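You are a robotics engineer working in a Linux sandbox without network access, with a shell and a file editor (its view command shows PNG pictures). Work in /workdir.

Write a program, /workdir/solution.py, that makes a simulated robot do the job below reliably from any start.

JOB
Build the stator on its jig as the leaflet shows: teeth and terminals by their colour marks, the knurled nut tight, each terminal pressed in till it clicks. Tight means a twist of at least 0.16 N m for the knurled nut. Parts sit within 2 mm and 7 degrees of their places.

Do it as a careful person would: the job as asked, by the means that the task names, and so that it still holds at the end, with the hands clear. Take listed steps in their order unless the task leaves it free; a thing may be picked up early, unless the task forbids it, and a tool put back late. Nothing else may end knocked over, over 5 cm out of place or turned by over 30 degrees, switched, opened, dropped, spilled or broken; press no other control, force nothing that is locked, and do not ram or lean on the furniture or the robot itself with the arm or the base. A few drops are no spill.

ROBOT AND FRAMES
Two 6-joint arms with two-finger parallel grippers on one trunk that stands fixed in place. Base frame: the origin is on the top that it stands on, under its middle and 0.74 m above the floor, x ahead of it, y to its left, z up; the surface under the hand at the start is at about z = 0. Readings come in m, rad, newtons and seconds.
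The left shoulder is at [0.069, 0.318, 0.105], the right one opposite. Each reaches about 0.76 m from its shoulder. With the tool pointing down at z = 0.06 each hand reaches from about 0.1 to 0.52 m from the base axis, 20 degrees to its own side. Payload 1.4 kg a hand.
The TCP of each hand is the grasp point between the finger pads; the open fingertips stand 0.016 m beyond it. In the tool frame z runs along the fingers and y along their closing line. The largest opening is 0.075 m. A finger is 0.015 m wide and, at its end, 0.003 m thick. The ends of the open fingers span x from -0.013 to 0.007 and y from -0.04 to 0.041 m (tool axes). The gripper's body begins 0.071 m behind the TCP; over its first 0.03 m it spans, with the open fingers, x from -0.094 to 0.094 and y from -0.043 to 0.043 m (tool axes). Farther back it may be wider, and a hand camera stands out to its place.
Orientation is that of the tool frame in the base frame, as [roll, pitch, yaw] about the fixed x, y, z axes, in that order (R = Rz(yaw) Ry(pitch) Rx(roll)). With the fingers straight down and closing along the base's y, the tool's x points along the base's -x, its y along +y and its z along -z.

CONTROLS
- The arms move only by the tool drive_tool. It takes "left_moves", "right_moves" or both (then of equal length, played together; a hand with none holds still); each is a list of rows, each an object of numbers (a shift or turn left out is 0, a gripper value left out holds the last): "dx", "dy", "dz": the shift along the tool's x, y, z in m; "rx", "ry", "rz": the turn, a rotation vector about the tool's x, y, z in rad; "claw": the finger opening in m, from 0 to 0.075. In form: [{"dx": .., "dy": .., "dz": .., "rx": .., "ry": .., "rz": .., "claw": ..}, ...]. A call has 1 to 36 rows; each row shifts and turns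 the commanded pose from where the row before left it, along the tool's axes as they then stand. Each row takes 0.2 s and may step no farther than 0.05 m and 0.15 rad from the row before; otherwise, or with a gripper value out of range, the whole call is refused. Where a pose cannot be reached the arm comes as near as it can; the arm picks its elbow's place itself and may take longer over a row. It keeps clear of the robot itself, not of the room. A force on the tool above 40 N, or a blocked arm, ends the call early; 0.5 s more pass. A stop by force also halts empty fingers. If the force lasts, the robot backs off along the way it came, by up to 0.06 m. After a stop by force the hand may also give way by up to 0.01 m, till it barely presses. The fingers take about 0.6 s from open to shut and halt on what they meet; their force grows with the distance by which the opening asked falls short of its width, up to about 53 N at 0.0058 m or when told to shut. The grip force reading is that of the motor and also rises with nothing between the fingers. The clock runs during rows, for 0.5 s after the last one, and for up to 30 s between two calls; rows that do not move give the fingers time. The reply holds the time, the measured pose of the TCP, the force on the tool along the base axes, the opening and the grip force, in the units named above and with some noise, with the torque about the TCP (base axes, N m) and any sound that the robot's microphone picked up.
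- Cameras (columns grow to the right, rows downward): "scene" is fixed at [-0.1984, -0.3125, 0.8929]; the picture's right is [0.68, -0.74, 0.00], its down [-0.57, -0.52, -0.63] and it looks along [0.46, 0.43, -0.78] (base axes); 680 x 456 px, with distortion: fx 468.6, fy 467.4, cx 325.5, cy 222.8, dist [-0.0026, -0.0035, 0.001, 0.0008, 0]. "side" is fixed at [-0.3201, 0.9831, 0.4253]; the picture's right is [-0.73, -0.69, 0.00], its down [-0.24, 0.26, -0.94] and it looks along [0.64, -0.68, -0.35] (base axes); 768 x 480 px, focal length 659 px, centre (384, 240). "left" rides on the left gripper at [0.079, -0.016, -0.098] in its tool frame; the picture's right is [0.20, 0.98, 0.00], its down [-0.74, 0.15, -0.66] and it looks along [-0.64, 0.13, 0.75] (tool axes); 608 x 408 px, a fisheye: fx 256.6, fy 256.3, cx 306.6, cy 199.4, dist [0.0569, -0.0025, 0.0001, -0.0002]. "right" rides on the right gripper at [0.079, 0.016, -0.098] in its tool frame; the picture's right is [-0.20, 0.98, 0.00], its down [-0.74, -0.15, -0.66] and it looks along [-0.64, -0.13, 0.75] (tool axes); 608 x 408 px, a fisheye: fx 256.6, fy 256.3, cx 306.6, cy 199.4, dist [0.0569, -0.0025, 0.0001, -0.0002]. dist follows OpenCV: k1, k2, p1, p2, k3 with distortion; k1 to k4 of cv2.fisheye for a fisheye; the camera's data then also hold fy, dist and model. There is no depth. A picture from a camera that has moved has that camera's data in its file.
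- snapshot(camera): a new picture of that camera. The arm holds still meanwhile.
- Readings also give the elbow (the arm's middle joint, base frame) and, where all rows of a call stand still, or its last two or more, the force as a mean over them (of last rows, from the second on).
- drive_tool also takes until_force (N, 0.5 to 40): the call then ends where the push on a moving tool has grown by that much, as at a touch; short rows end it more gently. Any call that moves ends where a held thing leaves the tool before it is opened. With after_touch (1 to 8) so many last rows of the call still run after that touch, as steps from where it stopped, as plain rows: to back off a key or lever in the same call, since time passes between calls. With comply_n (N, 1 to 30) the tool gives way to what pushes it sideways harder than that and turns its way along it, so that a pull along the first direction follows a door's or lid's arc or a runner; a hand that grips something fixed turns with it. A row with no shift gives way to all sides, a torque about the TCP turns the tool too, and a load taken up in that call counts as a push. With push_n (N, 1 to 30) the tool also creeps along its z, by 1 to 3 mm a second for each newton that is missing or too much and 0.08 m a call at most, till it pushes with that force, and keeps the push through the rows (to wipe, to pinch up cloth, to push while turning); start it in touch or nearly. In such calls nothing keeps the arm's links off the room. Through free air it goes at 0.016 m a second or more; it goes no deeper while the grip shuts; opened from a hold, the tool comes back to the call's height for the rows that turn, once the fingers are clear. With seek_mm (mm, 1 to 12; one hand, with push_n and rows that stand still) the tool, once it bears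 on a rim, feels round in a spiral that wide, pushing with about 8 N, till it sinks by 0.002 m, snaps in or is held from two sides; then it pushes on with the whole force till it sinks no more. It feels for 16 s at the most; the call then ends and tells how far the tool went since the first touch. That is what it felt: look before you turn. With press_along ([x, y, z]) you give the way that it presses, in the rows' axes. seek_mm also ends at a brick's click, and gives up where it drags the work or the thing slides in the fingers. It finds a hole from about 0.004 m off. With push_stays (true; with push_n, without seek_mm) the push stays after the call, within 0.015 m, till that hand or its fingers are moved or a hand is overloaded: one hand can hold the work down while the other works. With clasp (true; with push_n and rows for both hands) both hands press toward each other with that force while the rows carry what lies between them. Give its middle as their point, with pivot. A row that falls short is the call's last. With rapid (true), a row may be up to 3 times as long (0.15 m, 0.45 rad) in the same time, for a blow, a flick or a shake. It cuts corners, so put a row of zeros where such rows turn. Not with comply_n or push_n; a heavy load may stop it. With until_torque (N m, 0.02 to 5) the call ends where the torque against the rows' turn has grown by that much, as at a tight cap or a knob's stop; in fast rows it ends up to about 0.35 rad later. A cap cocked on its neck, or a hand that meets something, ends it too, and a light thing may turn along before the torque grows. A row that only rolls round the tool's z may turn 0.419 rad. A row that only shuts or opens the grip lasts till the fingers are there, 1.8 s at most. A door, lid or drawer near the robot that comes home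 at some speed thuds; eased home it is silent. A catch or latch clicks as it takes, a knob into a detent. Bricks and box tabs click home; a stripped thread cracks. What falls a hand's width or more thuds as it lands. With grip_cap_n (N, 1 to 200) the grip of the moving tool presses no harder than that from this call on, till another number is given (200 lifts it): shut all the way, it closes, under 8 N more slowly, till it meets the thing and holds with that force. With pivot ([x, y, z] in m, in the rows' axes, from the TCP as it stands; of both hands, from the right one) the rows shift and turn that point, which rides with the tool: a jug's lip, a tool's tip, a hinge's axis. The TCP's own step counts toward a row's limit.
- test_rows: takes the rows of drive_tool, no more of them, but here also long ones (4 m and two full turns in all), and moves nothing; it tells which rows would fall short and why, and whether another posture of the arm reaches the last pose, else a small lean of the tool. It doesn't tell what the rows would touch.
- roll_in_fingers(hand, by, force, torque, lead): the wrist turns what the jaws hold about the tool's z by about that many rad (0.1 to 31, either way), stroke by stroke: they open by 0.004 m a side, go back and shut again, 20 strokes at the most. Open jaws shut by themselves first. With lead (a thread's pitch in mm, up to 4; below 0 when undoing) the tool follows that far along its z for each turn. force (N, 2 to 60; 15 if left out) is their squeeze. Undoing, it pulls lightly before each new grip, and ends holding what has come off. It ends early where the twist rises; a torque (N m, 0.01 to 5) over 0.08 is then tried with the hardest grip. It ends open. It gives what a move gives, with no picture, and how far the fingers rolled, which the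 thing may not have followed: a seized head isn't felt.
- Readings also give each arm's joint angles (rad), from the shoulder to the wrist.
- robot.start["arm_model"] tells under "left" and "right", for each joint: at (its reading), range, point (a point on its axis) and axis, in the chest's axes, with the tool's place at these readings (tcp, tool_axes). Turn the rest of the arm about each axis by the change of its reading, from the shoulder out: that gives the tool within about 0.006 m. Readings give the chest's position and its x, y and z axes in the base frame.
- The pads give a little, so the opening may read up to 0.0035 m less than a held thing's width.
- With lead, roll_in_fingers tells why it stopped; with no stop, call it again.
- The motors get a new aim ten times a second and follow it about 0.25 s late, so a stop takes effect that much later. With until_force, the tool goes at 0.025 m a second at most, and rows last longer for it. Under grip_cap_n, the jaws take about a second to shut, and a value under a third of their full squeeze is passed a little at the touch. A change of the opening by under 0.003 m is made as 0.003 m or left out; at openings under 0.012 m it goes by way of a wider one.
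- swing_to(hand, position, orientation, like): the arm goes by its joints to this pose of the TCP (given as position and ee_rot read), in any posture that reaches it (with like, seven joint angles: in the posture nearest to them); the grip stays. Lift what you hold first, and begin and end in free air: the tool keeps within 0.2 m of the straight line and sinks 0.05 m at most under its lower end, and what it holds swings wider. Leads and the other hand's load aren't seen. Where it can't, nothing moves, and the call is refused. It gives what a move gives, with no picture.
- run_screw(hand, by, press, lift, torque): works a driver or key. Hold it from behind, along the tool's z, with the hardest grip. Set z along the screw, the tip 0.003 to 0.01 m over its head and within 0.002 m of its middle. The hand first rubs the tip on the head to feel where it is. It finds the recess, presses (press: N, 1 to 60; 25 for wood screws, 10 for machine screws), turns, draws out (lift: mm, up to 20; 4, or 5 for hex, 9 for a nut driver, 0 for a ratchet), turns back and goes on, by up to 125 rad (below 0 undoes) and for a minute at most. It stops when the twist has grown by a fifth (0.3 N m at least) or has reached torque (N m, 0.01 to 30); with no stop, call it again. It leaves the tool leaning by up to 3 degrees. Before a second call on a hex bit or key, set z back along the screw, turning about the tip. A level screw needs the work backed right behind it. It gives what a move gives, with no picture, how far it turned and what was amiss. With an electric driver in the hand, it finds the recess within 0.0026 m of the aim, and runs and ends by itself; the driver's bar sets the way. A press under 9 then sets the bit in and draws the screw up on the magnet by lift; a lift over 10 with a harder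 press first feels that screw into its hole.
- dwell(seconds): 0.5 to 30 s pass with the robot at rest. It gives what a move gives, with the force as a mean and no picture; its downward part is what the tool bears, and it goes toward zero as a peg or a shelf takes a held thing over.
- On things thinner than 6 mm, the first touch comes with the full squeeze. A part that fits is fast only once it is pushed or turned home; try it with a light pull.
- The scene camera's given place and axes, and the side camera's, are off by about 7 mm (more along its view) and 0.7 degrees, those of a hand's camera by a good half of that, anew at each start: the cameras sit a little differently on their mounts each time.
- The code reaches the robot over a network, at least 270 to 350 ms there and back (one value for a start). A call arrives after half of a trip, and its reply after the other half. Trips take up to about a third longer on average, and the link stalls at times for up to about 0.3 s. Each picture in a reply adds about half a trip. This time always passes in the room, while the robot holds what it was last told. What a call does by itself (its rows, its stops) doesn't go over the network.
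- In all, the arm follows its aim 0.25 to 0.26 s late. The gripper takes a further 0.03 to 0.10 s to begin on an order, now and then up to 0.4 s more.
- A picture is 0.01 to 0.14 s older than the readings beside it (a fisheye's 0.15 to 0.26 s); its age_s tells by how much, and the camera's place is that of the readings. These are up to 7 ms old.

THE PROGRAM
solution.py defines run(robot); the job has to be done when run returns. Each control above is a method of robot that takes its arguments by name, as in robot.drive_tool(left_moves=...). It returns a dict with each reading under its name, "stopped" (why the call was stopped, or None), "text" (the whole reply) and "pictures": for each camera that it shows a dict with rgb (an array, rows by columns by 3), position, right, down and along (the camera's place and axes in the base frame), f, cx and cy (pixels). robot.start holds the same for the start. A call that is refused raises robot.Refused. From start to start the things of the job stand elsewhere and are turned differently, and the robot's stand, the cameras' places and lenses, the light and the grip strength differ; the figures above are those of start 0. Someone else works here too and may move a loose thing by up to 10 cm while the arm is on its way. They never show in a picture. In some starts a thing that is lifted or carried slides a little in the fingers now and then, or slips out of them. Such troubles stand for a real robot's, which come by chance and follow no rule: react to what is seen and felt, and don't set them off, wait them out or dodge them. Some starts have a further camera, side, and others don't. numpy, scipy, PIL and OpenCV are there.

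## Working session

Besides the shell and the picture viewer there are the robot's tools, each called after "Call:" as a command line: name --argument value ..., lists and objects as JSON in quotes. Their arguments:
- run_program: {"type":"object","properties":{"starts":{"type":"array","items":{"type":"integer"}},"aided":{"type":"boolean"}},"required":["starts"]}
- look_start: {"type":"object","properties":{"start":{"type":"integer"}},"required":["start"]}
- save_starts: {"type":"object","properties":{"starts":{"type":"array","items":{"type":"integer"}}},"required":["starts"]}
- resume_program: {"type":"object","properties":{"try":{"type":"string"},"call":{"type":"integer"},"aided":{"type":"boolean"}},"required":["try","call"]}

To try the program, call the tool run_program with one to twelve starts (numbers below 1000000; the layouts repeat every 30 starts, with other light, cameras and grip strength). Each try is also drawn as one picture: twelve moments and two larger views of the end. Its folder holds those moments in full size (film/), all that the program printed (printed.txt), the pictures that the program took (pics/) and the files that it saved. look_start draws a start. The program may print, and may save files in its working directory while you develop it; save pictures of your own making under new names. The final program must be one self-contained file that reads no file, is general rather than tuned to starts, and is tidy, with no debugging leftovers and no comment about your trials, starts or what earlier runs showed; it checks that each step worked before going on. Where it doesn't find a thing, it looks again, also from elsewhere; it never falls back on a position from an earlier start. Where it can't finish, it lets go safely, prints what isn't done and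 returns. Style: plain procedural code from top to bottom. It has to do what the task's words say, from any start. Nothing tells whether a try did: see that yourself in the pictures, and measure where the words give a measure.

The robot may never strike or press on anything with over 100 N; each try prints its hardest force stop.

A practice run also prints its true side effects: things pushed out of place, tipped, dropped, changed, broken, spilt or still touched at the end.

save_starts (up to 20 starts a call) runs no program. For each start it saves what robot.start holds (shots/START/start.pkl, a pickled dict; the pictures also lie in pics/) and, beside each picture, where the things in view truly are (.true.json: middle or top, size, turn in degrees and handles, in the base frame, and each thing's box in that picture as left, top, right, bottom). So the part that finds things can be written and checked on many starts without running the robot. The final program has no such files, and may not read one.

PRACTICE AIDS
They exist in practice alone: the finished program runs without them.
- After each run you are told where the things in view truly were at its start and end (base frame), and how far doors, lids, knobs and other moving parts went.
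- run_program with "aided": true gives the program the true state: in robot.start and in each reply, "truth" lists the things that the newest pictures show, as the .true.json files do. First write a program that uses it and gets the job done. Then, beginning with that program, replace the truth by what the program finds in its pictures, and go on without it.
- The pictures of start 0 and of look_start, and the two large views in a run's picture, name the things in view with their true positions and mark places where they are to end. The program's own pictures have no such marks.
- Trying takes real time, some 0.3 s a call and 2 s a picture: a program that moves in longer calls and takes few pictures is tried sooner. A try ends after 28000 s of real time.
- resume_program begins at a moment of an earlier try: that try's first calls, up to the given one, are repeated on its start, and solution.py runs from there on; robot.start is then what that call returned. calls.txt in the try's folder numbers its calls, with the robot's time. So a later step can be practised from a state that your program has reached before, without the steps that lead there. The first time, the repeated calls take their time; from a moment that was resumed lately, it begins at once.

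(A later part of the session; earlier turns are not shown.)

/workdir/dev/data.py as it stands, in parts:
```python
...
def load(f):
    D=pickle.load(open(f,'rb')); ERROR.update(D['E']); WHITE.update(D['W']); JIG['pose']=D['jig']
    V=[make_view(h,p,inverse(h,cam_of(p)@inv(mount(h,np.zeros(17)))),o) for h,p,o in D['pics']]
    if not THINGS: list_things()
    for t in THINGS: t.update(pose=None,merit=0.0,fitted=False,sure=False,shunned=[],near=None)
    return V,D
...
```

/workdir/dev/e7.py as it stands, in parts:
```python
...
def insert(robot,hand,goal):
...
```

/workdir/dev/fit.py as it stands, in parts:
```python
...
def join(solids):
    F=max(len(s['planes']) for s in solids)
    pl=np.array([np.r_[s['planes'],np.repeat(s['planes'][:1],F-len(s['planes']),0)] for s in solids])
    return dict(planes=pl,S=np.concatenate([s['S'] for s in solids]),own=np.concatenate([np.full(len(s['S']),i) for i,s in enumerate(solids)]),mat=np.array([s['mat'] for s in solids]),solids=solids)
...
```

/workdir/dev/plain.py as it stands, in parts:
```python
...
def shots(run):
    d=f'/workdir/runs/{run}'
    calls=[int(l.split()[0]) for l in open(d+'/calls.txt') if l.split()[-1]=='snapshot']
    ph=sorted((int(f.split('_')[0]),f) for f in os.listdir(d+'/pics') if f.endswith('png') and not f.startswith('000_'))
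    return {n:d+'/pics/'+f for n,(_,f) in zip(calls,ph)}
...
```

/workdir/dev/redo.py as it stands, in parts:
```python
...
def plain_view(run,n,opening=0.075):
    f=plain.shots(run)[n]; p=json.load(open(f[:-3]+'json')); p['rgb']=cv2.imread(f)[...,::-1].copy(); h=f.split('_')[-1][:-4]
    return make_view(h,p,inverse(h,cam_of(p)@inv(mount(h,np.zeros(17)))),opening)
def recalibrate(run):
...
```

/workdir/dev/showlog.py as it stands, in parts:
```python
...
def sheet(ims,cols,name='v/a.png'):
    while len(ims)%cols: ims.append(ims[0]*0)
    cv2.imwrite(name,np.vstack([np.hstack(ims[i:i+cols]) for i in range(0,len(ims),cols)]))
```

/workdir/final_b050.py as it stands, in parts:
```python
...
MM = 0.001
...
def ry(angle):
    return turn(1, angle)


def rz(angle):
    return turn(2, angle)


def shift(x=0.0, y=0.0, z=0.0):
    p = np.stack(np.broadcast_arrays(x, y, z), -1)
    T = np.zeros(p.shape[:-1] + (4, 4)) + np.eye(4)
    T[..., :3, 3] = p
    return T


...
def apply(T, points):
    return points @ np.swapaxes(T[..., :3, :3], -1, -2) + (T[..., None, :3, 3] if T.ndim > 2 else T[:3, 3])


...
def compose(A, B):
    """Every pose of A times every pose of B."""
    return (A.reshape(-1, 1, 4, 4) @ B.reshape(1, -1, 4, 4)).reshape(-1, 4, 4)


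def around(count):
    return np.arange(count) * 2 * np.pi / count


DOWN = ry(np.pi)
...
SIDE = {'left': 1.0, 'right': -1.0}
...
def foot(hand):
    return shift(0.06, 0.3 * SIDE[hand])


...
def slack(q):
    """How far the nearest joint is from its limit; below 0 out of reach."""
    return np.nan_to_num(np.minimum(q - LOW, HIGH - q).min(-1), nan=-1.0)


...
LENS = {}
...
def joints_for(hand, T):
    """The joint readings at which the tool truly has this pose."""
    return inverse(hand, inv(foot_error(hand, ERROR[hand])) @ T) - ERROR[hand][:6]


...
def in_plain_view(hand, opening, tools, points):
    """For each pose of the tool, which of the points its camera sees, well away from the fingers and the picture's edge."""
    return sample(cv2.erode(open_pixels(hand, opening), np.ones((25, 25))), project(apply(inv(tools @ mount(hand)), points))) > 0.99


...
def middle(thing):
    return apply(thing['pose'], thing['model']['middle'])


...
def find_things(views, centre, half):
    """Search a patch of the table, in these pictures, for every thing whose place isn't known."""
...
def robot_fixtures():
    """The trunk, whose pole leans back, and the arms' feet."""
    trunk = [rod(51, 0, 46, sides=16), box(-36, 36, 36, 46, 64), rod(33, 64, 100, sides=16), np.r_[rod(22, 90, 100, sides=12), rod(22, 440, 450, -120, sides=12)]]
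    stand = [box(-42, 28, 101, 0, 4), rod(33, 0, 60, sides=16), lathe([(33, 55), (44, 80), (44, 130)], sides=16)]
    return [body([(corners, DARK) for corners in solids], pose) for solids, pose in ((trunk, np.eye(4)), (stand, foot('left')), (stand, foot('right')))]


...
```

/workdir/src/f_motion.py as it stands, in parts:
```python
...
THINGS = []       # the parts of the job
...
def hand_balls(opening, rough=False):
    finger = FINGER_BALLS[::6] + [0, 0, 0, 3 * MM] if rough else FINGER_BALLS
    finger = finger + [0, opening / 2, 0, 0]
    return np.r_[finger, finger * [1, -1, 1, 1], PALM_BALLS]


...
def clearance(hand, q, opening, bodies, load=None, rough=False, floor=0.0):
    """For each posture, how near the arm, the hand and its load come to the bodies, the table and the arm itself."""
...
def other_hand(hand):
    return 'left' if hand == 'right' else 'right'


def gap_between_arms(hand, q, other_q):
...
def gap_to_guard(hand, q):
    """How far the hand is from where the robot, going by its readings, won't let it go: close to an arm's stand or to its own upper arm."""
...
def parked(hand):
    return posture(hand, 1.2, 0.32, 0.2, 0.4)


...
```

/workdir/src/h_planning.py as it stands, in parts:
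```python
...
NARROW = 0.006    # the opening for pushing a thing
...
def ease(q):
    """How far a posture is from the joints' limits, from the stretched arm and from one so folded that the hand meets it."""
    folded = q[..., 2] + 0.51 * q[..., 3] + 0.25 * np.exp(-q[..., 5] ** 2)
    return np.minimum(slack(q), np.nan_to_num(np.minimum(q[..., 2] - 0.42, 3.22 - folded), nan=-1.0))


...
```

```bash
cd /workdir && sed -n 2190,2308p solution.py; cat dev/redo.py; cat dev/plain.py; cat t56.py
```

```text
    if kind == 'tooth':
        pockets = jig @ rz(POCKET_ANGLES[MARK_COLOURS == thing['colour']]) @ shift(0.039, 0, 0.0154)
        return [goal for goal in pockets if all(norm(pose - goal) > 0.01 for _, pose in built_in())], shift(0.025, 0, 0.025), fit_tooth
    if kind == 'sleeve':
        return jig @ rz(np.pi / 2 + around(2)) @ shift(z=0.024), shift(z=0.064), fit_sleeve
    if kind == 'mandrel':
        return jig @ rz(around(12)) @ shift(z=0.024), shift(z=0.064), fit_mandrel
    if kind == 'board':
        return [jig @ BOARD_PLACE], shift(z=0.042), fit_board
    if kind == 'nut':
        return board @ spot_on_board(thing) @ rz(around(12)), shift(z=0.025), fit_nut
    return board @ spot_on_board(thing) @ rz(around(24)), BESIDE_SOCKET, fit_terminal


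def find_out(robot, name):
    """Look for what is needed to be known about the loose things of this name. Gives those that have been seen."""
    if any(t['pose'] is None and t['near'] is not None for t in THINGS) or all(t['pose'] is None for t in loose(name)):
        search(robot)
    things = [t for t in loose(name) if t['pose'] is not None]
    if not things:
        raise Mishap(f'no {name} is to be seen')
    if not any(is_upright(t['pose']) for t in things):
        for thing in things:
            if not thing['sure']:
                study(robot, thing)
    return things


def bring(robot, name):
    """Build in one thing of this name; or move it to where it can be taken better, or another out of its way."""
    things = find_out(robot, name)
    thing, step = plan(things, *goals_for(things[0])[:2])
    if is_cornered(thing, step) and nudge(robot, thing):
        return
    if step is None:
        lose(thing)
        raise Mishap(f"there is no way to take the {thing['name']}")
    hand, goal = step['hand'], step['target']
    pick(robot, step)
    if not step['final']:
        put_down(robot, hand, goal)
        return
    _, lead_in, build_in = goals_for(thing)
    go_to(robot, hand, goal @ lead_in @ inv(ARM[hand]['grip']))
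    if not build_in(robot, hand, goal):
        thing['sure'] = False
        raise Mishap(f"the {name} doesn't go in")
    let_go(robot, hand)
    if thing['kind'] in ('nut', 'terminal'):
        goal = part_named('board')['pose'] @ spot_on_board(thing)
    thing.update(pose=goal, fitted=True, turned=0.0)
    if not (sits_well(robot, hand, thing) or was_only_hidden(robot, hand, thing)):
        raise Mishap(f"the {name} doesn't sit in its place")


def free_hands(robot):
    """After a mishap: lift the hands, and set down what they hold."""
    for hand, arm in ARM.items():
        if arm['holds'] and arm['holds']['fitted']:
            release_nut(robot, hand)
        if here(hand)[2, 3] < OVER_ALL:
            rise(robot, hand)
        if arm['holds']:
            set_aside(robot, hand)


def not_done():
    """The steps that are still open, in their order."""
    nut = part_named('nut')
    steps = [name for name in ORDER for _ in loose(name)]
    if not (nut['fitted'] and nut['tight']):
        steps.insert(sum(name in ORDER[:7] for name in steps), 'tightening')
    return steps + ['setting the board true'] * (not part_named('board')['trued'])


def build(robot):
    """Work through the leaflet's steps, planning anew after each mishap."""
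    upset, setbacks = False, 0
    while (steps := not_done()) and setbacks < 35:
        try:
            if upset:
                free_hands(robot)
            if steps[0] in ORDER:
                bring(robot, steps[0])
            elif steps[0] == 'tightening':
                tighten_nut(robot)
                align_board(robot, 1.5 * MM)
            else:
                part_named('board')['trued'] = align_board(robot, 1.0 * MM)
            upset = False
        except TROUBLES as trouble:
            print(trouble)
            upset = True
        setbacks = 0 if len(not_done()) < len(steps) else setbacks + 1


def stand_back(robot):
    """Leave nothing in the hands, and take them clear of the work."""
    for _ in range(2):
        try:
            free_hands(robot)
            break
        except TROUBLES as trouble:
            print(trouble)
    for hand, arm in ARM.items():
        if arm['holds']:
            let_go(robot, hand)
        park(robot, hand)


def run(robot):
    try:
        survey(robot)
    except TROUBLES as trouble:
        print(f'Nothing has been built: {trouble}.')
        return
    build(robot)
    stand_back(robot)
    print(f"Not done: {', '.join(not_done())}." if not_done() else 'The stator is built.')
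exec(open('/workdir/dev/data.py').read())
sys.path.insert(0,'/workdir/dev'); import plain, json
def dbg(*a): print(*[round(float(x),3) if isinstance(x,(float,np.floating)) else x for x in a])
def plain_view(run,n,opening=0.075):
    f=plain.shots(run)[n]; p=json.load(open(f[:-3]+'json')); p['rgb']=cv2.imread(f)[...,::-1].copy(); h=f.split('_')[-1][:-4]
    return make_view(h,p,inverse(h,cam_of(p)@inv(mount(h,np.zeros(17)))),opening)
def recalibrate(run):
    f=f'/workdir/runs/{run}/redo.pkl'
    if not os.path.exists(f):
        for h in SIDE: ERROR[h]=np.zeros(17)
        views=[plain_view(run,n) for n in sorted(plain.shots(run))[:34]]
        for v in views: v['marks']=find_marks(v)
        tools={h:measure_fingertips(h,[v for v in views[:20] if v['hand']==h]) for h in SIDE}
        jig=calibrate(views,tools); misfit=0; balance_colours([develop(v) for v in views],jig)
        print('jig',jig[:2,3],misfit,[sum(bool(v['marks']) for v in views if v['hand']==h) for h in SIDE])
        pickle.dump((dict(ERROR),dict(WHITE),jig,dict(LENS)),open(f,'wb'))
    E,W,jig,L=pickle.load(open(f,'rb')); ERROR.update(E); WHITE.update(W); LENS.update(L); JIG['pose']=jig
    FIXTURES[:]=robot_fixtures()+[JIG]
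    if not THINGS: list_things()
"""pictures of a run of the stripped program, by call number"""
import os, json, cv2, numpy as np
def shots(run):
    d=f'/workdir/runs/{run}'
    calls=[int(l.split()[0]) for l in open(d+'/calls.txt') if l.split()[-1]=='snapshot']
    ph=sorted((int(f.split('_')[0]),f) for f in os.listdir(d+'/pics') if f.endswith('png') and not f.startswith('000_'))
    return {n:d+'/pics/'+f for n,(_,f) in zip(calls,ph)}
def sheet(run,ns,crop=None,out='v/a.png',cols=4,zoom=1):
    S=shots(run); ims=[]
    for n in ns:
        im=cv2.imread(S[n])
        if crop: im=im[crop[1]:crop[3],crop[0]:crop[2]]
        im=cv2.resize(im,None,fx=zoom,fy=zoom,interpolation=cv2.INTER_CUBIC)
        cv2.putText(im,f"{n}{S[n].split('_')[-1][0]}",(5,20),0,0.7,(0,0,255),2); ims.append(im)
    while len(ims)%cols: ims.append(ims[0]*0)
    cv2.imwrite(out,np.vstack([np.hstack(ims[i:i+cols]) for i in range(0,len(ims),cols)]))
if __name__=='__main__':
    import sys
    a=[x for x in sys.argv[2:] if x[0]!='-']
    sheet(sys.argv[1],[int(x) for x in a],(210,90,410,270) if '-c' in sys.argv else None,cols=4 if '-c' in sys.argv else 3,zoom=2 if '-c' in sys.argv else 0.85)
# planner test
exec(open('dev/data.py').read())
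def sim(name):
    out=''
    for k in range(7):
        things=loose(name); goals,lead,_=goals_for(things[0])
        t,p=plan(things,goals,lead)
        if p is None or p['cost']>6:
            N=list_nudges(t); out+='<%s %s n%d'%(middle(t).round(3)[:2].tolist(),p and round(p['cost'],1),len(N))
            if N:
                FUMBLES.append(dict(kind=None,place=middle(t)))
                push=(N[0][1][-1]-N[0][1][1])[:3,3]; t['pose']=shift(*0.9*push)@t['pose']; out+=' %s %s>'%(N[0][0][0],(push*1e3).round()[:2].tolist()); continue
        if p is None:
            t=things[0]; pickle.dump(state(),open('data/fail_%s_%s.state'%(TAG,name.replace(' ','_')),'wb'))
            out+='FAIL'+str([(middle(t).round(3).tolist(),'up' if is_upright(t['pose']) else 'lying') for t in things]); p=dict(thing=t,target=goals[0],final=True)
        else:
            out+=('' if p['thing']['name']==name else '['+p['thing']['name']+']')+p['hand'][0]+('' if is_upright(p['thing']['pose']) or 'term' in name else '_')+(str(p['grip'][1]) if not p['final'] else '')+('!' if p['room']<0.0119 else '')+('(%.1f)'%p['cost'] if p['cost']>4.2 else '')
        p['thing']['pose']=p['target']
        if p['final']: p['thing']['fitted']=True; return out
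    for t in things: t['fitted']=True
    return out+'LOOP'
def jiggle():
    j=float(os.environ.get('J',0)); rng=np.random.default_rng(int(os.environ.get('SEED',0)))
    X=shift(*rng.normal(0,j*0.006,2))@rz(rng.normal(0,j*0.015))
    X=shift(*JIG['pose'][:2,3])@X@shift(*-JIG['pose'][:2,3])
    JIG['pose']=X@JIG['pose']; LEAFLET['pose']=X@LEAFLET['pose']
    for t in THINGS:
        if t['pose'] is not None: t['pose']=shift(*rng.normal(0,j*0.001,3)*[1,1,0.5])@X@t['pose']

for f in choose(sys.argv[1:]) if sys.argv[1] not in 'ab' else [f for i,f in enumerate({os.path.basename(f)[:2]:f for f in DATA}.values()) if i%2=='ab'.index(sys.argv[1])]:
    load_found(f); FUMBLES.clear(); jiggle(); TAG=os.path.basename(f)[:2]; t0=time.process_time(); o=[]
    for name in ORDER:
        while loose(name): o.append(('' if 'tooth' in name else name[0].upper()+':')+sim(name))
    print(TAG,round(time.process_time()-t0),' '.join(o),flush=True)
```

```bash
cd /workdir && for r in 301 316 317; do echo == $r; awk '{print $NF}' runs/054_start$r/calls.txt | tail -150 | sort | uniq -c; tail -3 runs/054_start$r/calls.txt; done; cat dev/data.py; ls data | head -80; ls runs/054_start317; cat runs/054_start317/printed.txt | head -5
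```

```text
== 301
     71 drive_tool
     46 snapshot
     13 swing_to
     20 test_rows
820 1964.3 s drive_tool
821 1964.6 s test_rows
822 1965.2 s test_rows
== 316
     52 drive_tool
     35 snapshot
      7 swing_to
     56 test_rows
874 1897.5 s test_rows
875 1897.8 s test_rows
876 1898.2 s test_rows
== 317
     73 drive_tool
     49 snapshot
      4 swing_to
     24 test_rows
1200 2829.0 s drive_tool
1201 2829.3 s snapshot
1202 2839.9 s drive_tool
exec(open('/workdir/dev/showlog.py').read())
def dbg(*a): pass
DATA=sorted(glob.glob('/workdir/data/??_*[0-9].pkl'))
def cam_of(p):
    C=shift(*p['position']); C[:3,:3]=Rotation.from_matrix(np.array([p['right'],p['down'],p['along']]).T).as_matrix(); return C
def load(f):
    D=pickle.load(open(f,'rb')); ERROR.update(D['E']); WHITE.update(D['W']); JIG['pose']=D['jig']
    V=[make_view(h,p,inverse(h,cam_of(p)@inv(mount(h,np.zeros(17)))),o) for h,p,o in D['pics']]
    if not THINGS: list_things()
    for t in THINGS: t.update(pose=None,merit=0.0,fitted=False,sure=False,shunned=[],near=None)
    return V,D
def load_found(f):
    S=pickle.load(open(f[:-4]+'.found','rb')); restore(S)
def choose(args):
    if len(args)==1 and args[0] in 'ab': return DATA['ab'.index(args[0])::2]
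    return [f for f in DATA if any(os.path.basename(f).startswith(a) for a in args)]
def survey_of(run):
    L=load_log(run); S=pickle.load(open(sorted(glob.glob('/workdir/runs/'+run+'/ck_*.pkl'),key=lambda f:int(f.split('_')[-1][:-4]))[0],'rb')); V=[]; T={}
    restore(S)
    for n,e in L.items():
        if n<=S['n']:
            h=e['h']; V.append(make_view(h,e['pic'],read_joints(e['r'],h),e['r'][h+'_grip_width']))
            tr=e['truth'] or []; tr=tr['things'] if isinstance(tr,dict) else tr
            for t in tr: T[(t['name'],tuple(np.round(t['centre'],2)))]=t
    return V,list(T.values())
RUNS=[os.path.basename(r) for r in sorted(glob.glob('/workdir/runs/04[27]_*')+glob.glob('/workdir/runs/038_*'))]
00_009_0.found
00_009_0.pkl
00_010_0.found
00_010_0.pkl
00_013_0.found
00_013_0.pkl
01_008_1.found
01_008_1.pkl
01_013_1.found
01_013_1.pkl
02_009_2.found
02_009_2.pkl
02_010_2.found
02_010_2.pkl
02_013_2.found
02_013_2.pkl
03_008_3.found
03_008_3.pkl
03_032_3.found
03_032_3.pkl
04_008_4.found
04_008_4.pkl
04_032_4.found
04_032_4.pkl
05_013_5.found
05_013_5.pkl
06_008_6.found
06_008_6.pkl
06_032_6.found
06_032_6.pkl
07_009_7.found
07_009_7.pkl
07_032_7.found
07_032_7.pkl
08_009_8.found
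08_009_8.pkl
08_032_8.found
08_032_8.pkl
09_013_9.found
09_013_9.pkl
10_009_10.found
10_009_10.pkl
10_032_10.found
10_032_10.pkl
11_033_11.found
11_033_11.pkl
12_009_12.found
12_009_12.pkl
13_009_13.found
13_009_13.pkl
14_009_14.found
14_009_14.pkl
15_009_15.found
15_009_15.pkl
16_009_16.found
16_009_16.pkl
17_009_17.found
17_009_17.pkl
18_033_18.found
18_033_18.pkl
19_009_19.found
19_009_19.pkl
20_033_20.found
20_033_20.pkl
21_033_21.found
21_033_21.pkl
22_033_22.found
22_033_22.pkl
23_033_23.found
23_033_23.pkl
24_033_24.found
24_033_24.pkl
25_033_25.found
25_033_25.pkl
26_033_26.found
26_033_26.pkl
27_033_27.found
27_033_27.pkl
28_033_28.found
28_033_28.pkl
calls.txt
film
film.png
pics
printed.txt
solution.py
the red tooth has slipped out of the fingers
the yellow tooth has slipped out of the fingers
the blue terminal isn't where it was seen
there is no way to take the blue terminal
there is no way to take the blue terminal
```

```bash
cd /workdir && cat > t70.py <<'E'
exec(open('/workdir/dev/redo.py').read())
run=sys.argv[1]
recalibrate(run)
S=plain.shots(run)
for n in sorted(S)[34:]:
    v=plain_view(run,n); print(n,v['hand'][0],v['tool'][:3,3].round(3).tolist(),end=' | ')
E
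export OMP_NUM_THREADS=1 OPENBLAS_NUM_THREADS=1
(python3 t70.py 054_start317 > /tmp/a317.txt &  python3 t70.py 054_start316 > /tmp/a316.txt; wait); python3 t70.py 054_start301 > /tmp/a301.txt; for r in 316; do head -c 5000 /tmp/a$r.txt; echo; done; echo; python3 - <<'E'
for r,a,b in (('317',150,200),('301',65,110)):
    p=open(f'/tmp/a{r}.txt').read().split(' | '); print(r,len(p),' | '.join(p[a:b]))
E
```

```text
jig [ 0.2924  0.2189 -0.0215] 0.669
jig [0.2924 0.2189] 0 [10, 11]
88 l [0.362, 0.345, 0.093] | 92 l [0.362, 0.34, 0.068] | 95 l [0.361, 0.341, 0.09] | 97 l [0.307, 0.156, 0.108] | 106 l [0.303, 0.18, 0.111] | 110 l [0.049, -0.077, 0.095] | 116 l [0.046, -0.075, 0.07] | 119 l [0.046, -0.073, 0.09] | 121 l [0.274, 0.28, 0.109] | 130 l [0.28, 0.256, 0.11] | 135 r [0.362, -0.149, 0.091] | 139 r [0.36, -0.148, 0.067] | 142 r [0.358, -0.148, 0.088] | 144 r [0.146, -0.132, 0.089] | 152 r [0.145, -0.131, 0.096] | 157 l [0.142, -0.13, 0.096] | 162 l [0.142, -0.128, 0.07] | 168 l [0.202, 0.221, 0.159] | 171 l [0.243, 0.052, 0.21] | 174 r [0.204, -0.25, 0.157] | 176 r [0.123, -0.159, 0.158] | 182 l [0.118, -0.166, 0.053] | 187 l [0.122, -0.164, 0.049] | 195 l [0.121, -0.164, 0.023] | 201 l [0.237, 0.049, 0.211] | 204 r [0.204, -0.25, 0.16] | 207 r [0.252, -0.167, 0.157] | 209 r [0.107, -0.152, 0.155] | 213 r [0.12, -0.165, 0.05] | 217 r [0.144, -0.191, 0.046] | 223 l [0.117, -0.165, 0.049] | 230 l [0.121, -0.162, 0.021] | 233 l [0.122, -0.161, 0.042] | 236 l [0.13, 0.603, 0.043] | 243 l [0.128, 0.607, 0.049] | 247 l [0.12, 0.604, 0.047] | 255 l [0.122, 0.605, 0.02] | 258 l [0.123, 0.606, 0.043] | 260 l [0.126, 0.605, 0.059] | 267 l [0.132, 0.606, 0.095] | 271 l [0.132, 0.601, 0.098] | 275 l [0.131, 0.604, 0.069] | 278 l [0.132, 0.602, 0.091] | 280 l [0.337, 0.169, 0.105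] | 291 l [0.319, 0.19, 0.111] | 295 l [0.165, 0.242, 0.093] | 298 l [0.165, 0.242, 0.07] | 301 l [0.165, 0.241, 0.092] | 304 l [0.129, 0.604, 0.089] | 311 l [0.129, 0.605, 0.103] | 314 l [0.148, 0.327, 0.044] | 318 l [0.144, 0.324, 0.044] | 325 l [0.217, 0.486, 0.157] | 329 l [0.228, 0.122, 0.162] | 331 l [0.102, 0.135, 0.156] | 335 r [0.22, -0.051, 0.204] | 339 r [0.131, 0.257, 0.093] | 351 r [0.163, 0.187, 0.095] | 355 r [0.162, 0.186, 0.07] | 358 r [0.162, 0.185, 0.089] | 360 r [0.326, -0.276, 0.09] | 367 r [0.325, -0.279, 0.097] | 376 r [0.131, 0.231, 0.049] | 389 l [0.204, 0.497, 0.163] | 391 l [0.204, 0.213, 0.158] | 393 l [0.22, 0.119, 0.163] | 396 r [0.214, -0.048, 0.205] | 407 l [0.217, 0.487, 0.163] | 409 l [0.207, 0.226, 0.158] | 411 l [0.257, 0.155, 0.164] | 414 r [0.193, -0.035, 0.205] | 423 l [0.208, 0.495, 0.163] | 425 l [0.206, 0.224, 0.157] | 427 l [0.261, 0.165, 0.164] | 430 r [0.203, -0.042, 0.204] | 440 l [0.236, 0.468, 0.161] | 442 l [0.201, 0.213, 0.16] | 444 l [0.251, 0.15, 0.164] | 447 r [0.224, -0.056, 0.205] | 456 l [0.221, 0.487, 0.161] | 458 l [0.215, 0.244, 0.159] | 460 l [0.244, 0.143, 0.163] | 463 r [0.211, -0.051, 0.205] | 477 l [0.25, 0.452, 0.161] | 479 l [0.21, 0.232, 0.161] | 481 l [0.255, 0.156, 0.163] | 484 r [0.231, -0.056, 0.205] | 493 l [0.232, 0.471, 0.165] | 495 l [0.207, 0.222, 0.159] | 497 l [0.249, 0.148, 0.162] | 501 r [0.253, -0.081, 0.204] | 513 l [0.221, 0.483, 0.163] | 515 l [0.21, 0.233, 0.159] | 517 l [0.243, 0.14, 0.162] | 520 r [0.257, -0.08, 0.206] | 530 l [0.223, 0.482, 0.163] | 532 l [0.207, 0.228, 0.159] | 534 l [0.226, 0.12, 0.163] | 537 r [0.246, -0.07, 0.204] | 549 l [0.236, 0.47, 0.162] | 551 l [0.203, 0.215, 0.159] | 553 l [0.259, 0.162, 0.163] | 557 r [0.213, -0.047, 0.204] | 567 l [0.21, 0.493, 0.162] | 569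 l [0.214, 0.241, 0.159] | 571 l [0.216, 0.113, 0.163] | 574 r [0.233, -0.059, 0.207] | 586 l [0.241, 0.464, 0.161] | 588 l [0.214, 0.242, 0.159] | 590 l [0.26, 0.161, 0.164] | 593 r [0.201, -0.039, 0.202] | 600 l [0.226, 0.479, 0.162] | 602 l [0.22, 0.341, 0.159] | 604 l [0.252, 0.151, 0.164] | 607 r [0.225, -0.053, 0.204] | 616 l [0.226, 0.482, 0.163] | 618 l [0.2, 0.211, 0.159] | 621 l [0.239, 0.134, 0.163] | 625 r [0.206, -0.044, 0.206] | 634 l [0.237, 0.469, 0.162] | 636 l [0.205, 0.222, 0.16] | 638 l [0.22, 0.115, 0.163] | 642 r [0.199, -0.038, 0.205] | 658 l [0.242, 0.464, 0.163] | 660 l [0.2, 0.216, 0.158] | 662 l [0.218, 0.114, 0.162] | 665 r [0.229, -0.058, 0.204] | 676 l [0.236, 0.471, 0.164] | 678 l [0.209, 0.226, 0.159] | 680 l [0.217, 0.114, 0.164] | 684 r [0.232, -0.06, 0.204] | 692 l [0.239, 0.465, 0.163] | 694 l [0.209, 0.368, 0.159] | 696 l [0.253, 0.154, 0.164] | 700 r [0.218, -0.052, 0.205] | 709 l [0.21, 0.496, 0.163] | 711 l [0.205, 0.221, 0.159] | 713 l [0.225, 0.123, 0.163] | 716 r [0.241, -0.067, 0.205] | 724 l [0.244, 0.462, 0.164] | 727 l [0.207, 0.224, 0.158] | 729 l [0.239, 0.134, 0.163] | 732 r [0.242, -0.069, 0.205] | 738 l [0.244, 0.458, 0.163] | 740 l [0.203, 0.215, 0.158] | 742 l [0.245, 0.141, 0.164] | 746 r [0.189, -0.036, 0.203] | 754 l [0.242, 0.465, 0.161] | 756 l [0.213, 0.24, 0.16] | 758 l [0.248, 0.147, 0.163] | 762 r [0.242, -0.069, 0.204] | 769 l [0.236, 0.472, 0.165] | 771 l [0.208, 0.229, 0.158] | 773 l [0.223, 0.12, 0.163] | 776 r [0.217, -0.051, 0.204] | 787 l [0.253, 0.45, 0.164] | 789 l [0.217, 0.243, 0.158] | 791 l [0.247, 0.145, 0.164] | 794 r [0.201, -0.041, 0.205] | 805 l [0.235, 0.473, 0.164] | 807 l [0.206, 0.221, 0.159] | 809 l [0.232, 0.126, 0.164] | 812 r [0.197, -0.039, 0.206] | 825 l [0.222, 0.481, 0.161] | 827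 l [0.206, 0.2

317 293 800 l [0.281, 0.025, 0.111] | 803 l [0.283, 0.023, 0.116] | 805 l [0.284, 0.023, 0.116] | 807 l [0.285, 0.024, 0.116] | 814 l [0.285, 0.022, 0.143] | 817 r [0.201, -0.336, 0.046] | 820 r [0.2, -0.484, 0.163] | 822 r [0.204, -0.35, 0.162] | 824 r [0.195, -0.232, 0.164] | 826 r [0.229, -0.145, 0.157] | 833 l [0.181, 0.025, 0.208] | 837 r [0.196, -0.487, 0.162] | 839 r [0.194, -0.226, 0.16] | 841 r [0.241, -0.159, 0.16] | 844 l [0.239, 0.056, 0.21] | 847 r [0.238, -0.448, 0.162] | 849 r [0.202, -0.243, 0.16] | 851 r [0.244, -0.161, 0.16] | 854 l [0.208, 0.036, 0.208] | 857 r [0.215, -0.475, 0.164] | 859 r [0.189, -0.224, 0.16] | 861 r [0.242, -0.157, 0.159] | 864 l [0.213, 0.038, 0.21] | 867 r [0.199, -0.485, 0.163] | 869 r [0.198, -0.239, 0.16] | 871 r [0.23, -0.145, 0.16] | 874 l [0.194, 0.028, 0.209] | 877 r [0.216, -0.47, 0.161] | 879 r [0.204, -0.249, 0.161] | 881 r [0.238, -0.152, 0.159] | 884 l [0.194, 0.03, 0.21] | 887 r [0.211, -0.474, 0.161] | 889 r [0.193, -0.228, 0.16] | 891 r [0.245, -0.161, 0.161] | 894 l [0.214, 0.04, 0.209] | 897 r [0.192, -0.489, 0.161] | 899 r [0.19, -0.222, 0.16] | 902 r [0.247, -0.165, 0.159] | 910 l [0.24, 0.06, 0.21] | 913 r [0.215, -0.472, 0.163] | 915 r [0.188, -0.216, 0.16] | 917 r [0.221, -0.136, 0.158] | 920 l [0.19, 0.028, 0.208] | 923 r [0.236, -0.45, 0.162] | 925 r [0.195, -0.232, 0.16] | 927 r [0.235, -0.151, 0.16] | 931 l [0.222, 0.046, 0.209] | 934 r [0.217, -0.472, 0.162] | 936 r [0.204, -0.256, 0.161] | 938 r [0.226, -0.139, 0.159]
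301 200 399 l [0.217, 0.137, 0.154] | 403 l [0.238, 0.44, 0.153] | 405 l [0.199, 0.349, 0.158] | 408 l [0.236, 0.16, 0.155] | 411 r [0.211, -0.052, 0.206] | 416 l [0.195, 0.482, 0.154] | 418 l [0.195, 0.359, 0.158] | 420 l [0.247, 0.175, 0.156] | 423 r [0.207, -0.049, 0.204] | 428 l [0.23, 0.448, 0.152] | 430 l [0.192, 0.367, 0.159] | 432 l [0.218, 0.141, 0.154] | 435 r [0.185, -0.036, 0.205] | 440 l [0.195, 0.484, 0.155] | 442 l [0.19, 0.367, 0.158] | 444 l [0.239, 0.163, 0.156] | 447 r [0.188, -0.04, 0.203] | 452 l [0.239, 0.44, 0.156] | 454 l [0.196, 0.353, 0.159] | 456 l [0.221, 0.141, 0.155] | 460 r [0.226, -0.061, 0.207] | 465 l [0.206, 0.472, 0.153] | 467 l [0.195, 0.358, 0.159] | 469 l [0.224, 0.147, 0.154] | 472 r [0.218, -0.054, 0.204] | 477 l [0.222, 0.458, 0.154] | 479 l [0.204, 0.329, 0.16] | 482 l [0.219, 0.14, 0.153] | 485 r [0.218, -0.055, 0.203] | 490 l [0.2, 0.479, 0.155] | 492 l [0.197, 0.356, 0.159] | 494 l [0.243, 0.171, 0.154] | 497 r [0.212, -0.05, 0.203] | 503 l [0.233, 0.446, 0.155] | 505 l [0.2, 0.347, 0.158] | 507 l [0.236, 0.162, 0.157] | 510 r [0.165, -0.027, 0.204] | 515 l [0.236, 0.443, 0.152] | 517 l [0.199, 0.346, 0.159] | 519 l [0.237, 0.16, 0.156] | 522 r [0.233, -0.064, 0.203] | 527 l [0.232, 0.447, 0.153] | 529 l [0.204, 0.328, 0.159] | 531 l [0.255, 0.188, 0.155] | 534 r [0.241, -0.071, 0.206]
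```

```bash
cd /workdir && python3 - <<'E'
for r,a,b in (('301',0,70),):
    p=open(f'/tmp/a{r}.txt').read().split(' | '); print(r,len(p),' | '.join(p[a:b]))
E
python3 - <<'E'
import sys; sys.path.insert(0,'/workdir/dev'); import plain, cv2, numpy as np
ims=[]
for run,ns in (('054_start317',[817,822,824]),('054_start316',[314,339,376]),('054_start316',[391,409,425]),('054_start301',[405,418,430])):
    plain.sheet(run,ns,None,'v/t.png',3,0.8); ims.append(cv2.imread('v/t.png'))
cv2.imwrite('v/a.png',np.vstack(ims))
E
```

```text
301 200 jig [0.2751 0.2306 0.0033] 0.709
jig [0.2751 0.2306] 0 [10, 11]
86 l [0.396, 0.264, 0.09] | 91 l [0.398, 0.268, 0.068] | 94 l [0.398, 0.268, 0.089] | 96 l [0.319, 0.187, 0.107] | 107 l [0.308, 0.204, 0.113] | 111 l [0.133, 0.482, 0.095] | 114 l [0.133, 0.483, 0.072] | 117 l [0.133, 0.483, 0.096] | 119 l [0.255, 0.291, 0.108] | 130 l [0.266, 0.264, 0.114] | 134 l [0.119, 0.418, 0.092] | 138 l [0.12, 0.417, 0.072] | 141 l [0.121, 0.417, 0.093] | 143 l [0.229, 0.275, 0.108] | 153 l [0.25, 0.255, 0.115] | 158 r [0.448, -0.051, 0.092] | 163 r [0.443, -0.047, 0.07] | 166 r [0.442, -0.049, 0.089] | 168 r [0.174, -0.104, 0.092] | 176 r [0.178, -0.104, 0.101] | 181 l [0.176, -0.102, 0.093] | 185 l [0.176, -0.1, 0.07] | 188 l [0.176, -0.098, 0.093] | 190 l [0.29, 0.172, 0.107] | 201 l [0.287, 0.189, 0.112] | 205 l [0.164, 0.589, 0.098] | 211 l [0.161, 0.588, 0.074] | 214 l [0.161, 0.588, 0.095] | 216 l [0.336, 0.25, 0.111] | 224 l [0.316, 0.241, 0.101] | 234 l [0.315, 0.241, 0.118] | 238 l [0.106, 0.112, 0.096] | 241 l [0.108, 0.11, 0.07] | 244 l [0.107, 0.112, 0.094] | 246 l [0.213, 0.215, 0.107] | 256 l [0.24, 0.218, 0.114] | 260 l [0.444, 0.344, 0.095] | 265 l [0.442, 0.344, 0.068] | 268 l [0.441, 0.345, 0.09] | 270 l [0.335, 0.211, 0.108] | 280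 l [0.316, 0.219, 0.111] | 285 r [0.411, -0.114, 0.096] | 288 r [0.409, -0.113, 0.067] | 291 r [0.408, -0.115, 0.088] | 293 r [0.21, 0.238, 0.105] | 304 r [0.239, 0.24, 0.123] | 310 l [0.333, 0.376, 0.097] | 315 l [0.335, 0.379, 0.07] | 318 l [0.333, 0.377, 0.092] | 320 l [0.229, 0.187, 0.109] | 332 l [0.25, 0.204, 0.116] | 336 l [0.149, -0.033, 0.097] | 339 l [0.149, -0.033, 0.073] | 342 l [0.15, -0.032, 0.092] | 345 l [0.255, 0.171, 0.108] | 355 l [0.267, 0.192, 0.116] | 359 l [0.12, -0.165, 0.096] | 364 l [0.12, -0.163, 0.072] | 367 l [0.122, -0.163, 0.095] | 370 l [0.286, 0.294, 0.106] | 381 l [0.288, 0.269, 0.118] | 385 l [0.103, 0.393, 0.043] | 393 l [0.201, 0.475, 0.153] | 395 l [0.206, 0.328, 0.16] | 397 l [0.193, 0.247, 0.16] | 399 l [0.217, 0.137, 0.154] | 403 l [0.238, 0.44, 0.153] | 405 l [0.199, 0.349, 0.158] | 408 l [0.236, 0.16, 0.155] | 411 r [0.211, -0.052, 0.206]
```

View /workdir/v/a.png

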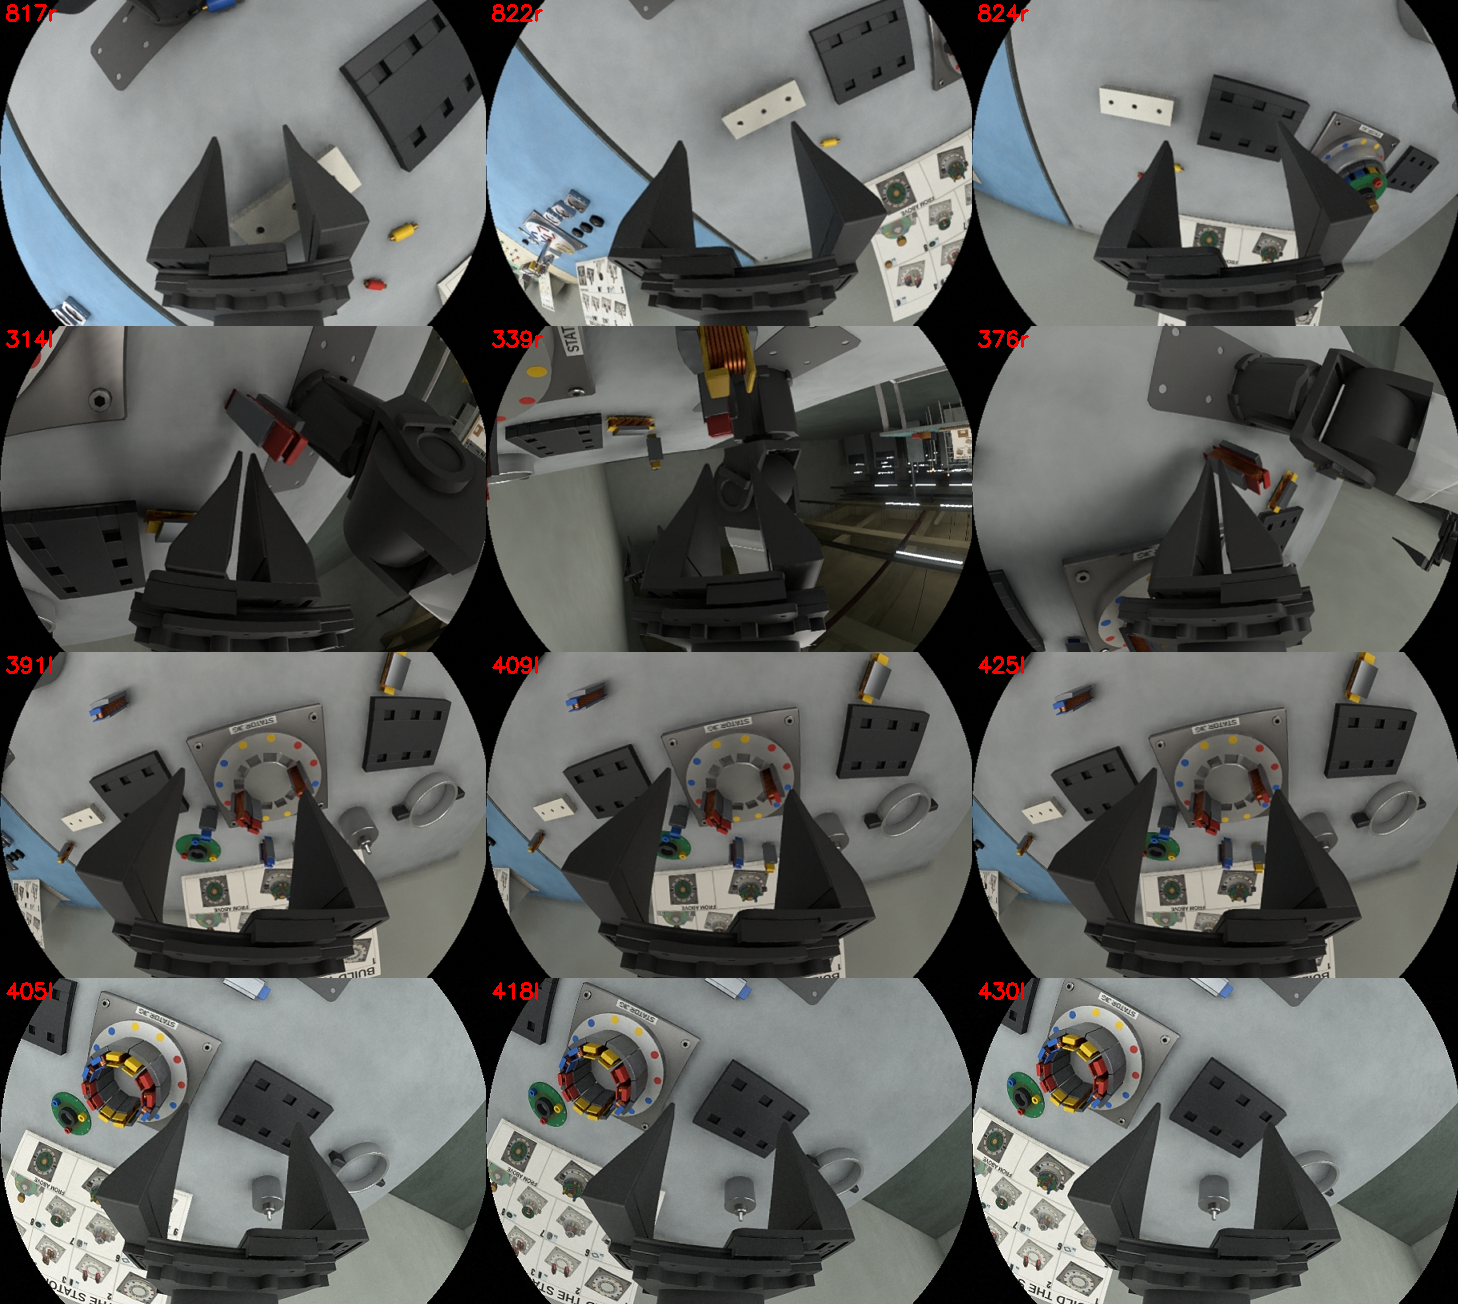

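```bash
cd /workdir && export OMP_NUM_THREADS=1 OPENBLAS_NUM_THREADS=1; diff <(cat src_b050/[a-y]_*.py) <(cat src/[a-y]_*.py); cat > t71.py <<'E'
exec(open('/workdir/dev/redo.py').read())
run,ns,name=sys.argv[1],[int(x) for x in sys.argv[2].split(',')],sys.argv[3].replace('_',' ')
recalibrate(run)
V=[plain_view(run,n) for n in ns]
keep=[t for t in THINGS if t['name']==name][:1]; THINGS[:]=keep
find_things(V,np.array([0.13,0.3*np.sign(V[0]['tool'][1,3])]),(0.1,0.12))
t=THINGS[0]; print(run,None if t['pose'] is None else (middle(t).round(3),t['pose'][:3,:3].round(2),t['merit']))
pickle.dump(t['pose'],open(f'/tmp/pose_{run}.pkl','wb'))
E
(python3 t71.py 054_start317 820,822,824,826,833,837,839,841 blue_terminal & python3 t71.py 054_start316 389,391,393,396,407,409,411,414 red_tooth; wait); python3 t71.py 054_start301 393,395,397,399,403,405,408,411 blue_tooth; (SRC=src_b050 python3 t56.py 01_013 16 & python3 t56.py 01_013 16; wait)
```

```text
945c945
<     """Balls along the upper arm (the first five), the forearm and the wrist."""
---
>     """Balls along the upper arm (the first five), the forearm, and the wrist with the motor that stands out from it."""
948,949c948,949
<               apply(pitch, grid([0], [0], [0, -0.04])), apply(wrist, np.zeros((1, 3)))]
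<     return np.concatenate(points, -2), np.r_[[0.04] * 8, 0.048, 0.048, 0.045]
---
>               apply(pitch, np.array([[0.064, 0, -0.074], [0, 0, 0], [0, 0, -0.04]])), apply(wrist, np.zeros((1, 3)))]
>     return np.concatenate(points, -2), np.r_[[0.04] * 9, 0.048, 0.048, 0.045]
980c980
<     palm = slice(-len(PALM_BALLS) - 6, -6)
---
>     palm = slice(len(balls) - len(PALM_BALLS), len(balls))
1389c1389
<                 + pinch(shift(z=-0.0032) @ belly @ crosswise, np.arange(-35, 50, 10), 0.0105, 0.0346, 0.6, final=False))
---
>                 + pinch(shift(z=-0.0045) @ belly @ crosswise, np.arange(-35, 50, 10), 0.0105, 0.032, 0.6, final=False))
054_start317 (array([ 0.097, -0.279,  0.007]), array([[ 0.  ,  0.91, -0.42],
       [ 0.  , -0.42, -0.91],
       [-1.  , -0.  , -0.  ]]), np.float64(1.024359761171263))
054_start316 (array([0.115, 0.321, 0.013]), array([[-0.03, -0.99,  0.12],
       [ 0.01,  0.12,  0.99],
       [-1.  ,  0.04,  0.  ]]), np.float64(0.8164731001555278))
054_start301 (array([0.113, 0.302, 0.014]), array([[-0.04, -1.  , -0.03],
       [-0.04,  0.03, -1.  ],
       [ 1.  , -0.04, -0.04]]), np.float64(0.6525862323739353))
01 19 l l l r7l l l l r l l r2l <[0.111, 0.359] None n22 l [0.0, 85.0]>l S:l M:l B:l N:r39l B:l11(4.6)l Y:l15l R:r8l
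01 19 l l l r7l l l l r l l r2l <[0.111, 0.359] None n20 l [33.0, -79.0]>r49(5.5)l S:l M:l B:l N:r39l B:l11(4.6)l Y:l15l R:r8l
16 14 l l r7l [blue tooth]l6<[0.141, 0.299] None n12 l [-0.0, -85.0]>l l l r l_58l l l l l S:l M:l B:l N:r30l B:l Y:l8l R:r
16 14 l l r7l [blue tooth]l6<[0.141, 0.299] None n19 l [-0.0, -85.0]>l l l r l_58l l l l l S:l M:l B:l N:r30l B:l Y:l8l R:r
```

```bash
cd /workdir && export OMP_NUM_THREADS=1 OPENBLAS_NUM_THREADS=1; cat > t72.py <<'E'
exec(open('/workdir/dev/data.py').read())
for r in ('301','316','317'):
    E,W,jig,L=pickle.load(open(f'runs/054_start{r}/redo.pkl','rb')); print(r,[ (E[h][12:17]*1e3).round().tolist() for h in SIDE],[ (E[h][:6]*1e3).round().tolist() for h in SIDE])
LENS.update(L)
F=robot_fixtures()
pokes=compose(compose(rz(around(24)),ry(np.radians(np.arange(0,81,8)))),DOWN@rz(around(16)))@shift(z=-0.0157)
pokes=shift(z=MM-apply(pokes,hand_balls(NARROW)[:,:3])[...,2].min(1))@pokes
for hand in SIDE:
  for dx,dy in ((0.04,0),(0.05,0),(0.06,0),(0.07,0),(0.08,0),(0.04,-0.04),(0.05,-0.04),(0.06,-0.04),(0.04,0.04),(0.05,0.04),(0.06,0.04)):
    T=foot('left')@shift(dx,dy)@pokes; q=joints_for(hand,T); ok=slack(q)>0.02; T,q=T[ok],q[ok]
    if not len(q): print(hand,dx,dy,'none'); continue
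    e=ease(q); g=gap_to_guard(hand,q); c=clearance(hand,q,NARROW,F,floor=-0.006); b=gap_between_arms(hand,q,parked(other_hand(hand)))
    v=in_plain_view(hand,NARROW,T,np.array([[0.06+dx,0.3+dy,0.01]]))[:,0]
    m=np.minimum(g,c); i=m.argmax()
    print(hand,dx,dy,len(q),'ease',(e>0.03).sum(),'guard',(g>0.003).sum(),'clear',(c>0.0015).sum(),'g&c',((g>0.003)&(c>0.0015)).sum(),'g&c&e',((g>0.003)&(c>0.0015)&(e>0.03)).sum(),'best',np.round([g[i],c[i],e[i],b[i]],3),q[i].round(2),T[i,:3,2].round(2))
E
python3 t72.py; python3 dev/plain.py 054_start316 311 314 318 325 329 331
```

```text
301 [[1.0, 3.0, -8.0, 3.0, -9.0], [-1.0, -3.0, 9.0, 5.0, -34.0]] [[-5.0, 12.0, -20.0, 77.0, 14.0, -9.0], [7.0, 34.0, 44.0, -5.0, -18.0, 59.0]]
316 [[-2.0, -1.0, 0.0, 1.0, -17.0], [2.0, 1.0, -3.0, -6.0, -15.0]] [[22.0, 12.0, 1.0, -32.0, 5.0, 10.0], [-13.0, 4.0, 2.0, 30.0, 15.0, -43.0]]
317 [[-1.0, 2.0, 4.0, 6.0, -13.0], [1.0, -2.0, -2.0, -13.0, -18.0]] [[19.0, 8.0, 13.0, -16.0, 24.0, 19.0], [-8.0, 6.0, -8.0, 37.0, 8.0, 16.0]]
left 0.04 0 2853 ease 240 guard 0 clear 58 g&c 0 g&c&e 0 best [-0.004  0.001 -0.008  0.546] [-0.62  0.21  2.48  1.23  1.26 -0.88] [-0.37 -0.64 -0.67]
left 0.05 0 2869 ease 282 guard 32 clear 158 g&c 8 g&c&e 2 best [0.005 0.007 0.018 0.547] [-0.59  0.24  2.45  1.24  1.24 -0.86] [-0.37 -0.64 -0.67]
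left 0.06 0 2844 ease 364 guard 286 clear 226 g&c 140 g&c&e 116 best [0.011 0.007 0.061 0.416] [ 0.57  0.44  2.34  1.48  1.52 -1.94] [-0.78  0.45 -0.44]
left 0.07 0 2836 ease 435 guard 415 clear 296 g&c 224 g&c&e 174 best [0.011 0.007 0.12  0.387] [0.75 0.41 2.36 1.42 2.07 1.7 ] [-0.23  0.87 -0.44]
left 0.08 0 2810 ease 512 guard 480 clear 371 g&c 273 g&c&e 229 best [0.017 0.007 0.113 0.393] [0.72 0.43 2.33 1.42 2.09 1.68] [-0.23  0.87 -0.44]
left 0.04 -0.04 2841 ease 326 guard 0 clear 179 g&c 0 g&c&e 0 best [-0.     0.005  0.021  0.409] [0.63 0.2  2.42 1.22 1.67 0.67] [-0.45  0.45 -0.77]
left 0.05 -0.04 2834 ease 385 guard 34 clear 248 g&c 12 g&c&e 9 best [0.009 0.007 0.047 0.412] [0.6  0.22 2.38 1.22 1.69 0.64] [-0.45  0.45 -0.77]
left 0.06 -0.04 2819 ease 453 guard 311 clear 309 g&c 167 g&c&e 137 best [0.008 0.007 0.115 0.49 ] [-0.21  0.4   2.37  1.41  1.06 -1.68] [-0.64 -0.64 -0.44]
left 0.04 0.04 2809 ease 326 guard 0 clear 186 g&c 0 g&c&e 0 best [-0.     0.005  0.021  0.55 ] [-0.63  0.2   2.42  1.22  1.47 -0.67] [-0.45 -0.45 -0.77]
left 0.05 0.04 2804 ease 385 guard 34 clear 258 g&c 12 g&c&e 9 best [0.009 0.007 0.047 0.55 ] [-0.6   0.22  2.38  1.22  1.45 -0.64] [-0.45 -0.45 -0.77]
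left 0.06 0.04 2802 ease 453 guard 311 clear 313 g&c 167 g&c&e 137 best [0.008 0.007 0.022 0.554] [-0.9   0.49  2.25  1.51  1.68  1.91] [-0.64 -0.64 -0.44]
right 0.04 0 584 ease 573 guard 0 clear 6 g&c 0 g&c&e 0 best [-0.    -0.002  0.184  0.009] [1.27 1.22 0.6  0.95 0.97 1.39] [-0.45  0.45 -0.77]
right 0.05 0 579 ease 565 guard 15 clear 52 g&c 3 g&c&e 3 best [0.005 0.007 0.731 0.015] [1.26 0.96 1.19 0.36 0.99 1.33] [-0.37  0.64 -0.67]
right 0.06 0 579 ease 560 guard 89 clear 61 g&c 26 g&c&e 23 best [0.008 0.007 0.631 0.015] [1.25 1.   1.05 0.45 0.98 0.93] [-0.37  0.64 -0.67]
right 0.07 0 573 ease 563 guard 149 clear 74 g&c 41 g&c&e 39 best [0.018 0.007 0.108 0.029] [1.19 1.3  0.53 0.78 0.71 0.66] [-0.59  0.59 -0.56]
right 0.08 0 579 ease 559 guard 174 clear 80 g&c 50 g&c&e 46 best [0.025 0.007 0.242 0.024] [1.24 1.16 0.66 0.82 1.07 0.85] [-0.32  0.56 -0.77]
right 0.04 -0.04 764 ease 744 guard 0 clear 150 g&c 0 g&c&e 0 best [0.003 0.003 0.2   0.026] [1.23 1.21 0.62 1.15 0.89 1.42] [-0.56  0.32 -0.77]
right 0.05 -0.04 756 ease 735 guard 28 clear 171 g&c 12 g&c&e 12 best [0.009 0.007 0.621 0.03 ] [1.23 0.99 1.04 0.76 0.95 1.34] [-0.45  0.45 -0.77]
right 0.06 -0.04 749 ease 730 guard 156 clear 187 g&c 64 g&c&e 61 best [0.008 0.007 0.555 0.034] [1.18 0.97 1.22 0.29 0.59 0.36] [-0.64  0.64 -0.44]
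right 0.04 0.04 438 ease 426 guard 0 clear 5 g&c 0 g&c&e 0 best [-0.006 -0.007  0.065 -0.022] [1.27 1.33 0.48 0.85 0.85 1.84] [-0.53  0.53 -0.67]
right 0.05 0.04 438 ease 420 guard 2 clear 10 g&c 0 g&c&e 0 best [-0.003  0.007  0.658 -0.002] [1.27 1.07 1.08 0.04 0.85 0.74] [-0.45  0.78 -0.44]
right 0.06 0.04 436 ease 425 guard 31 clear 14 g&c 1 g&c&e 1 best [0.004 0.007 0.624 0.007] [1.25 1.09 1.04 0.07 0.84 0.72] [-0.45  0.78 -0.44]
```

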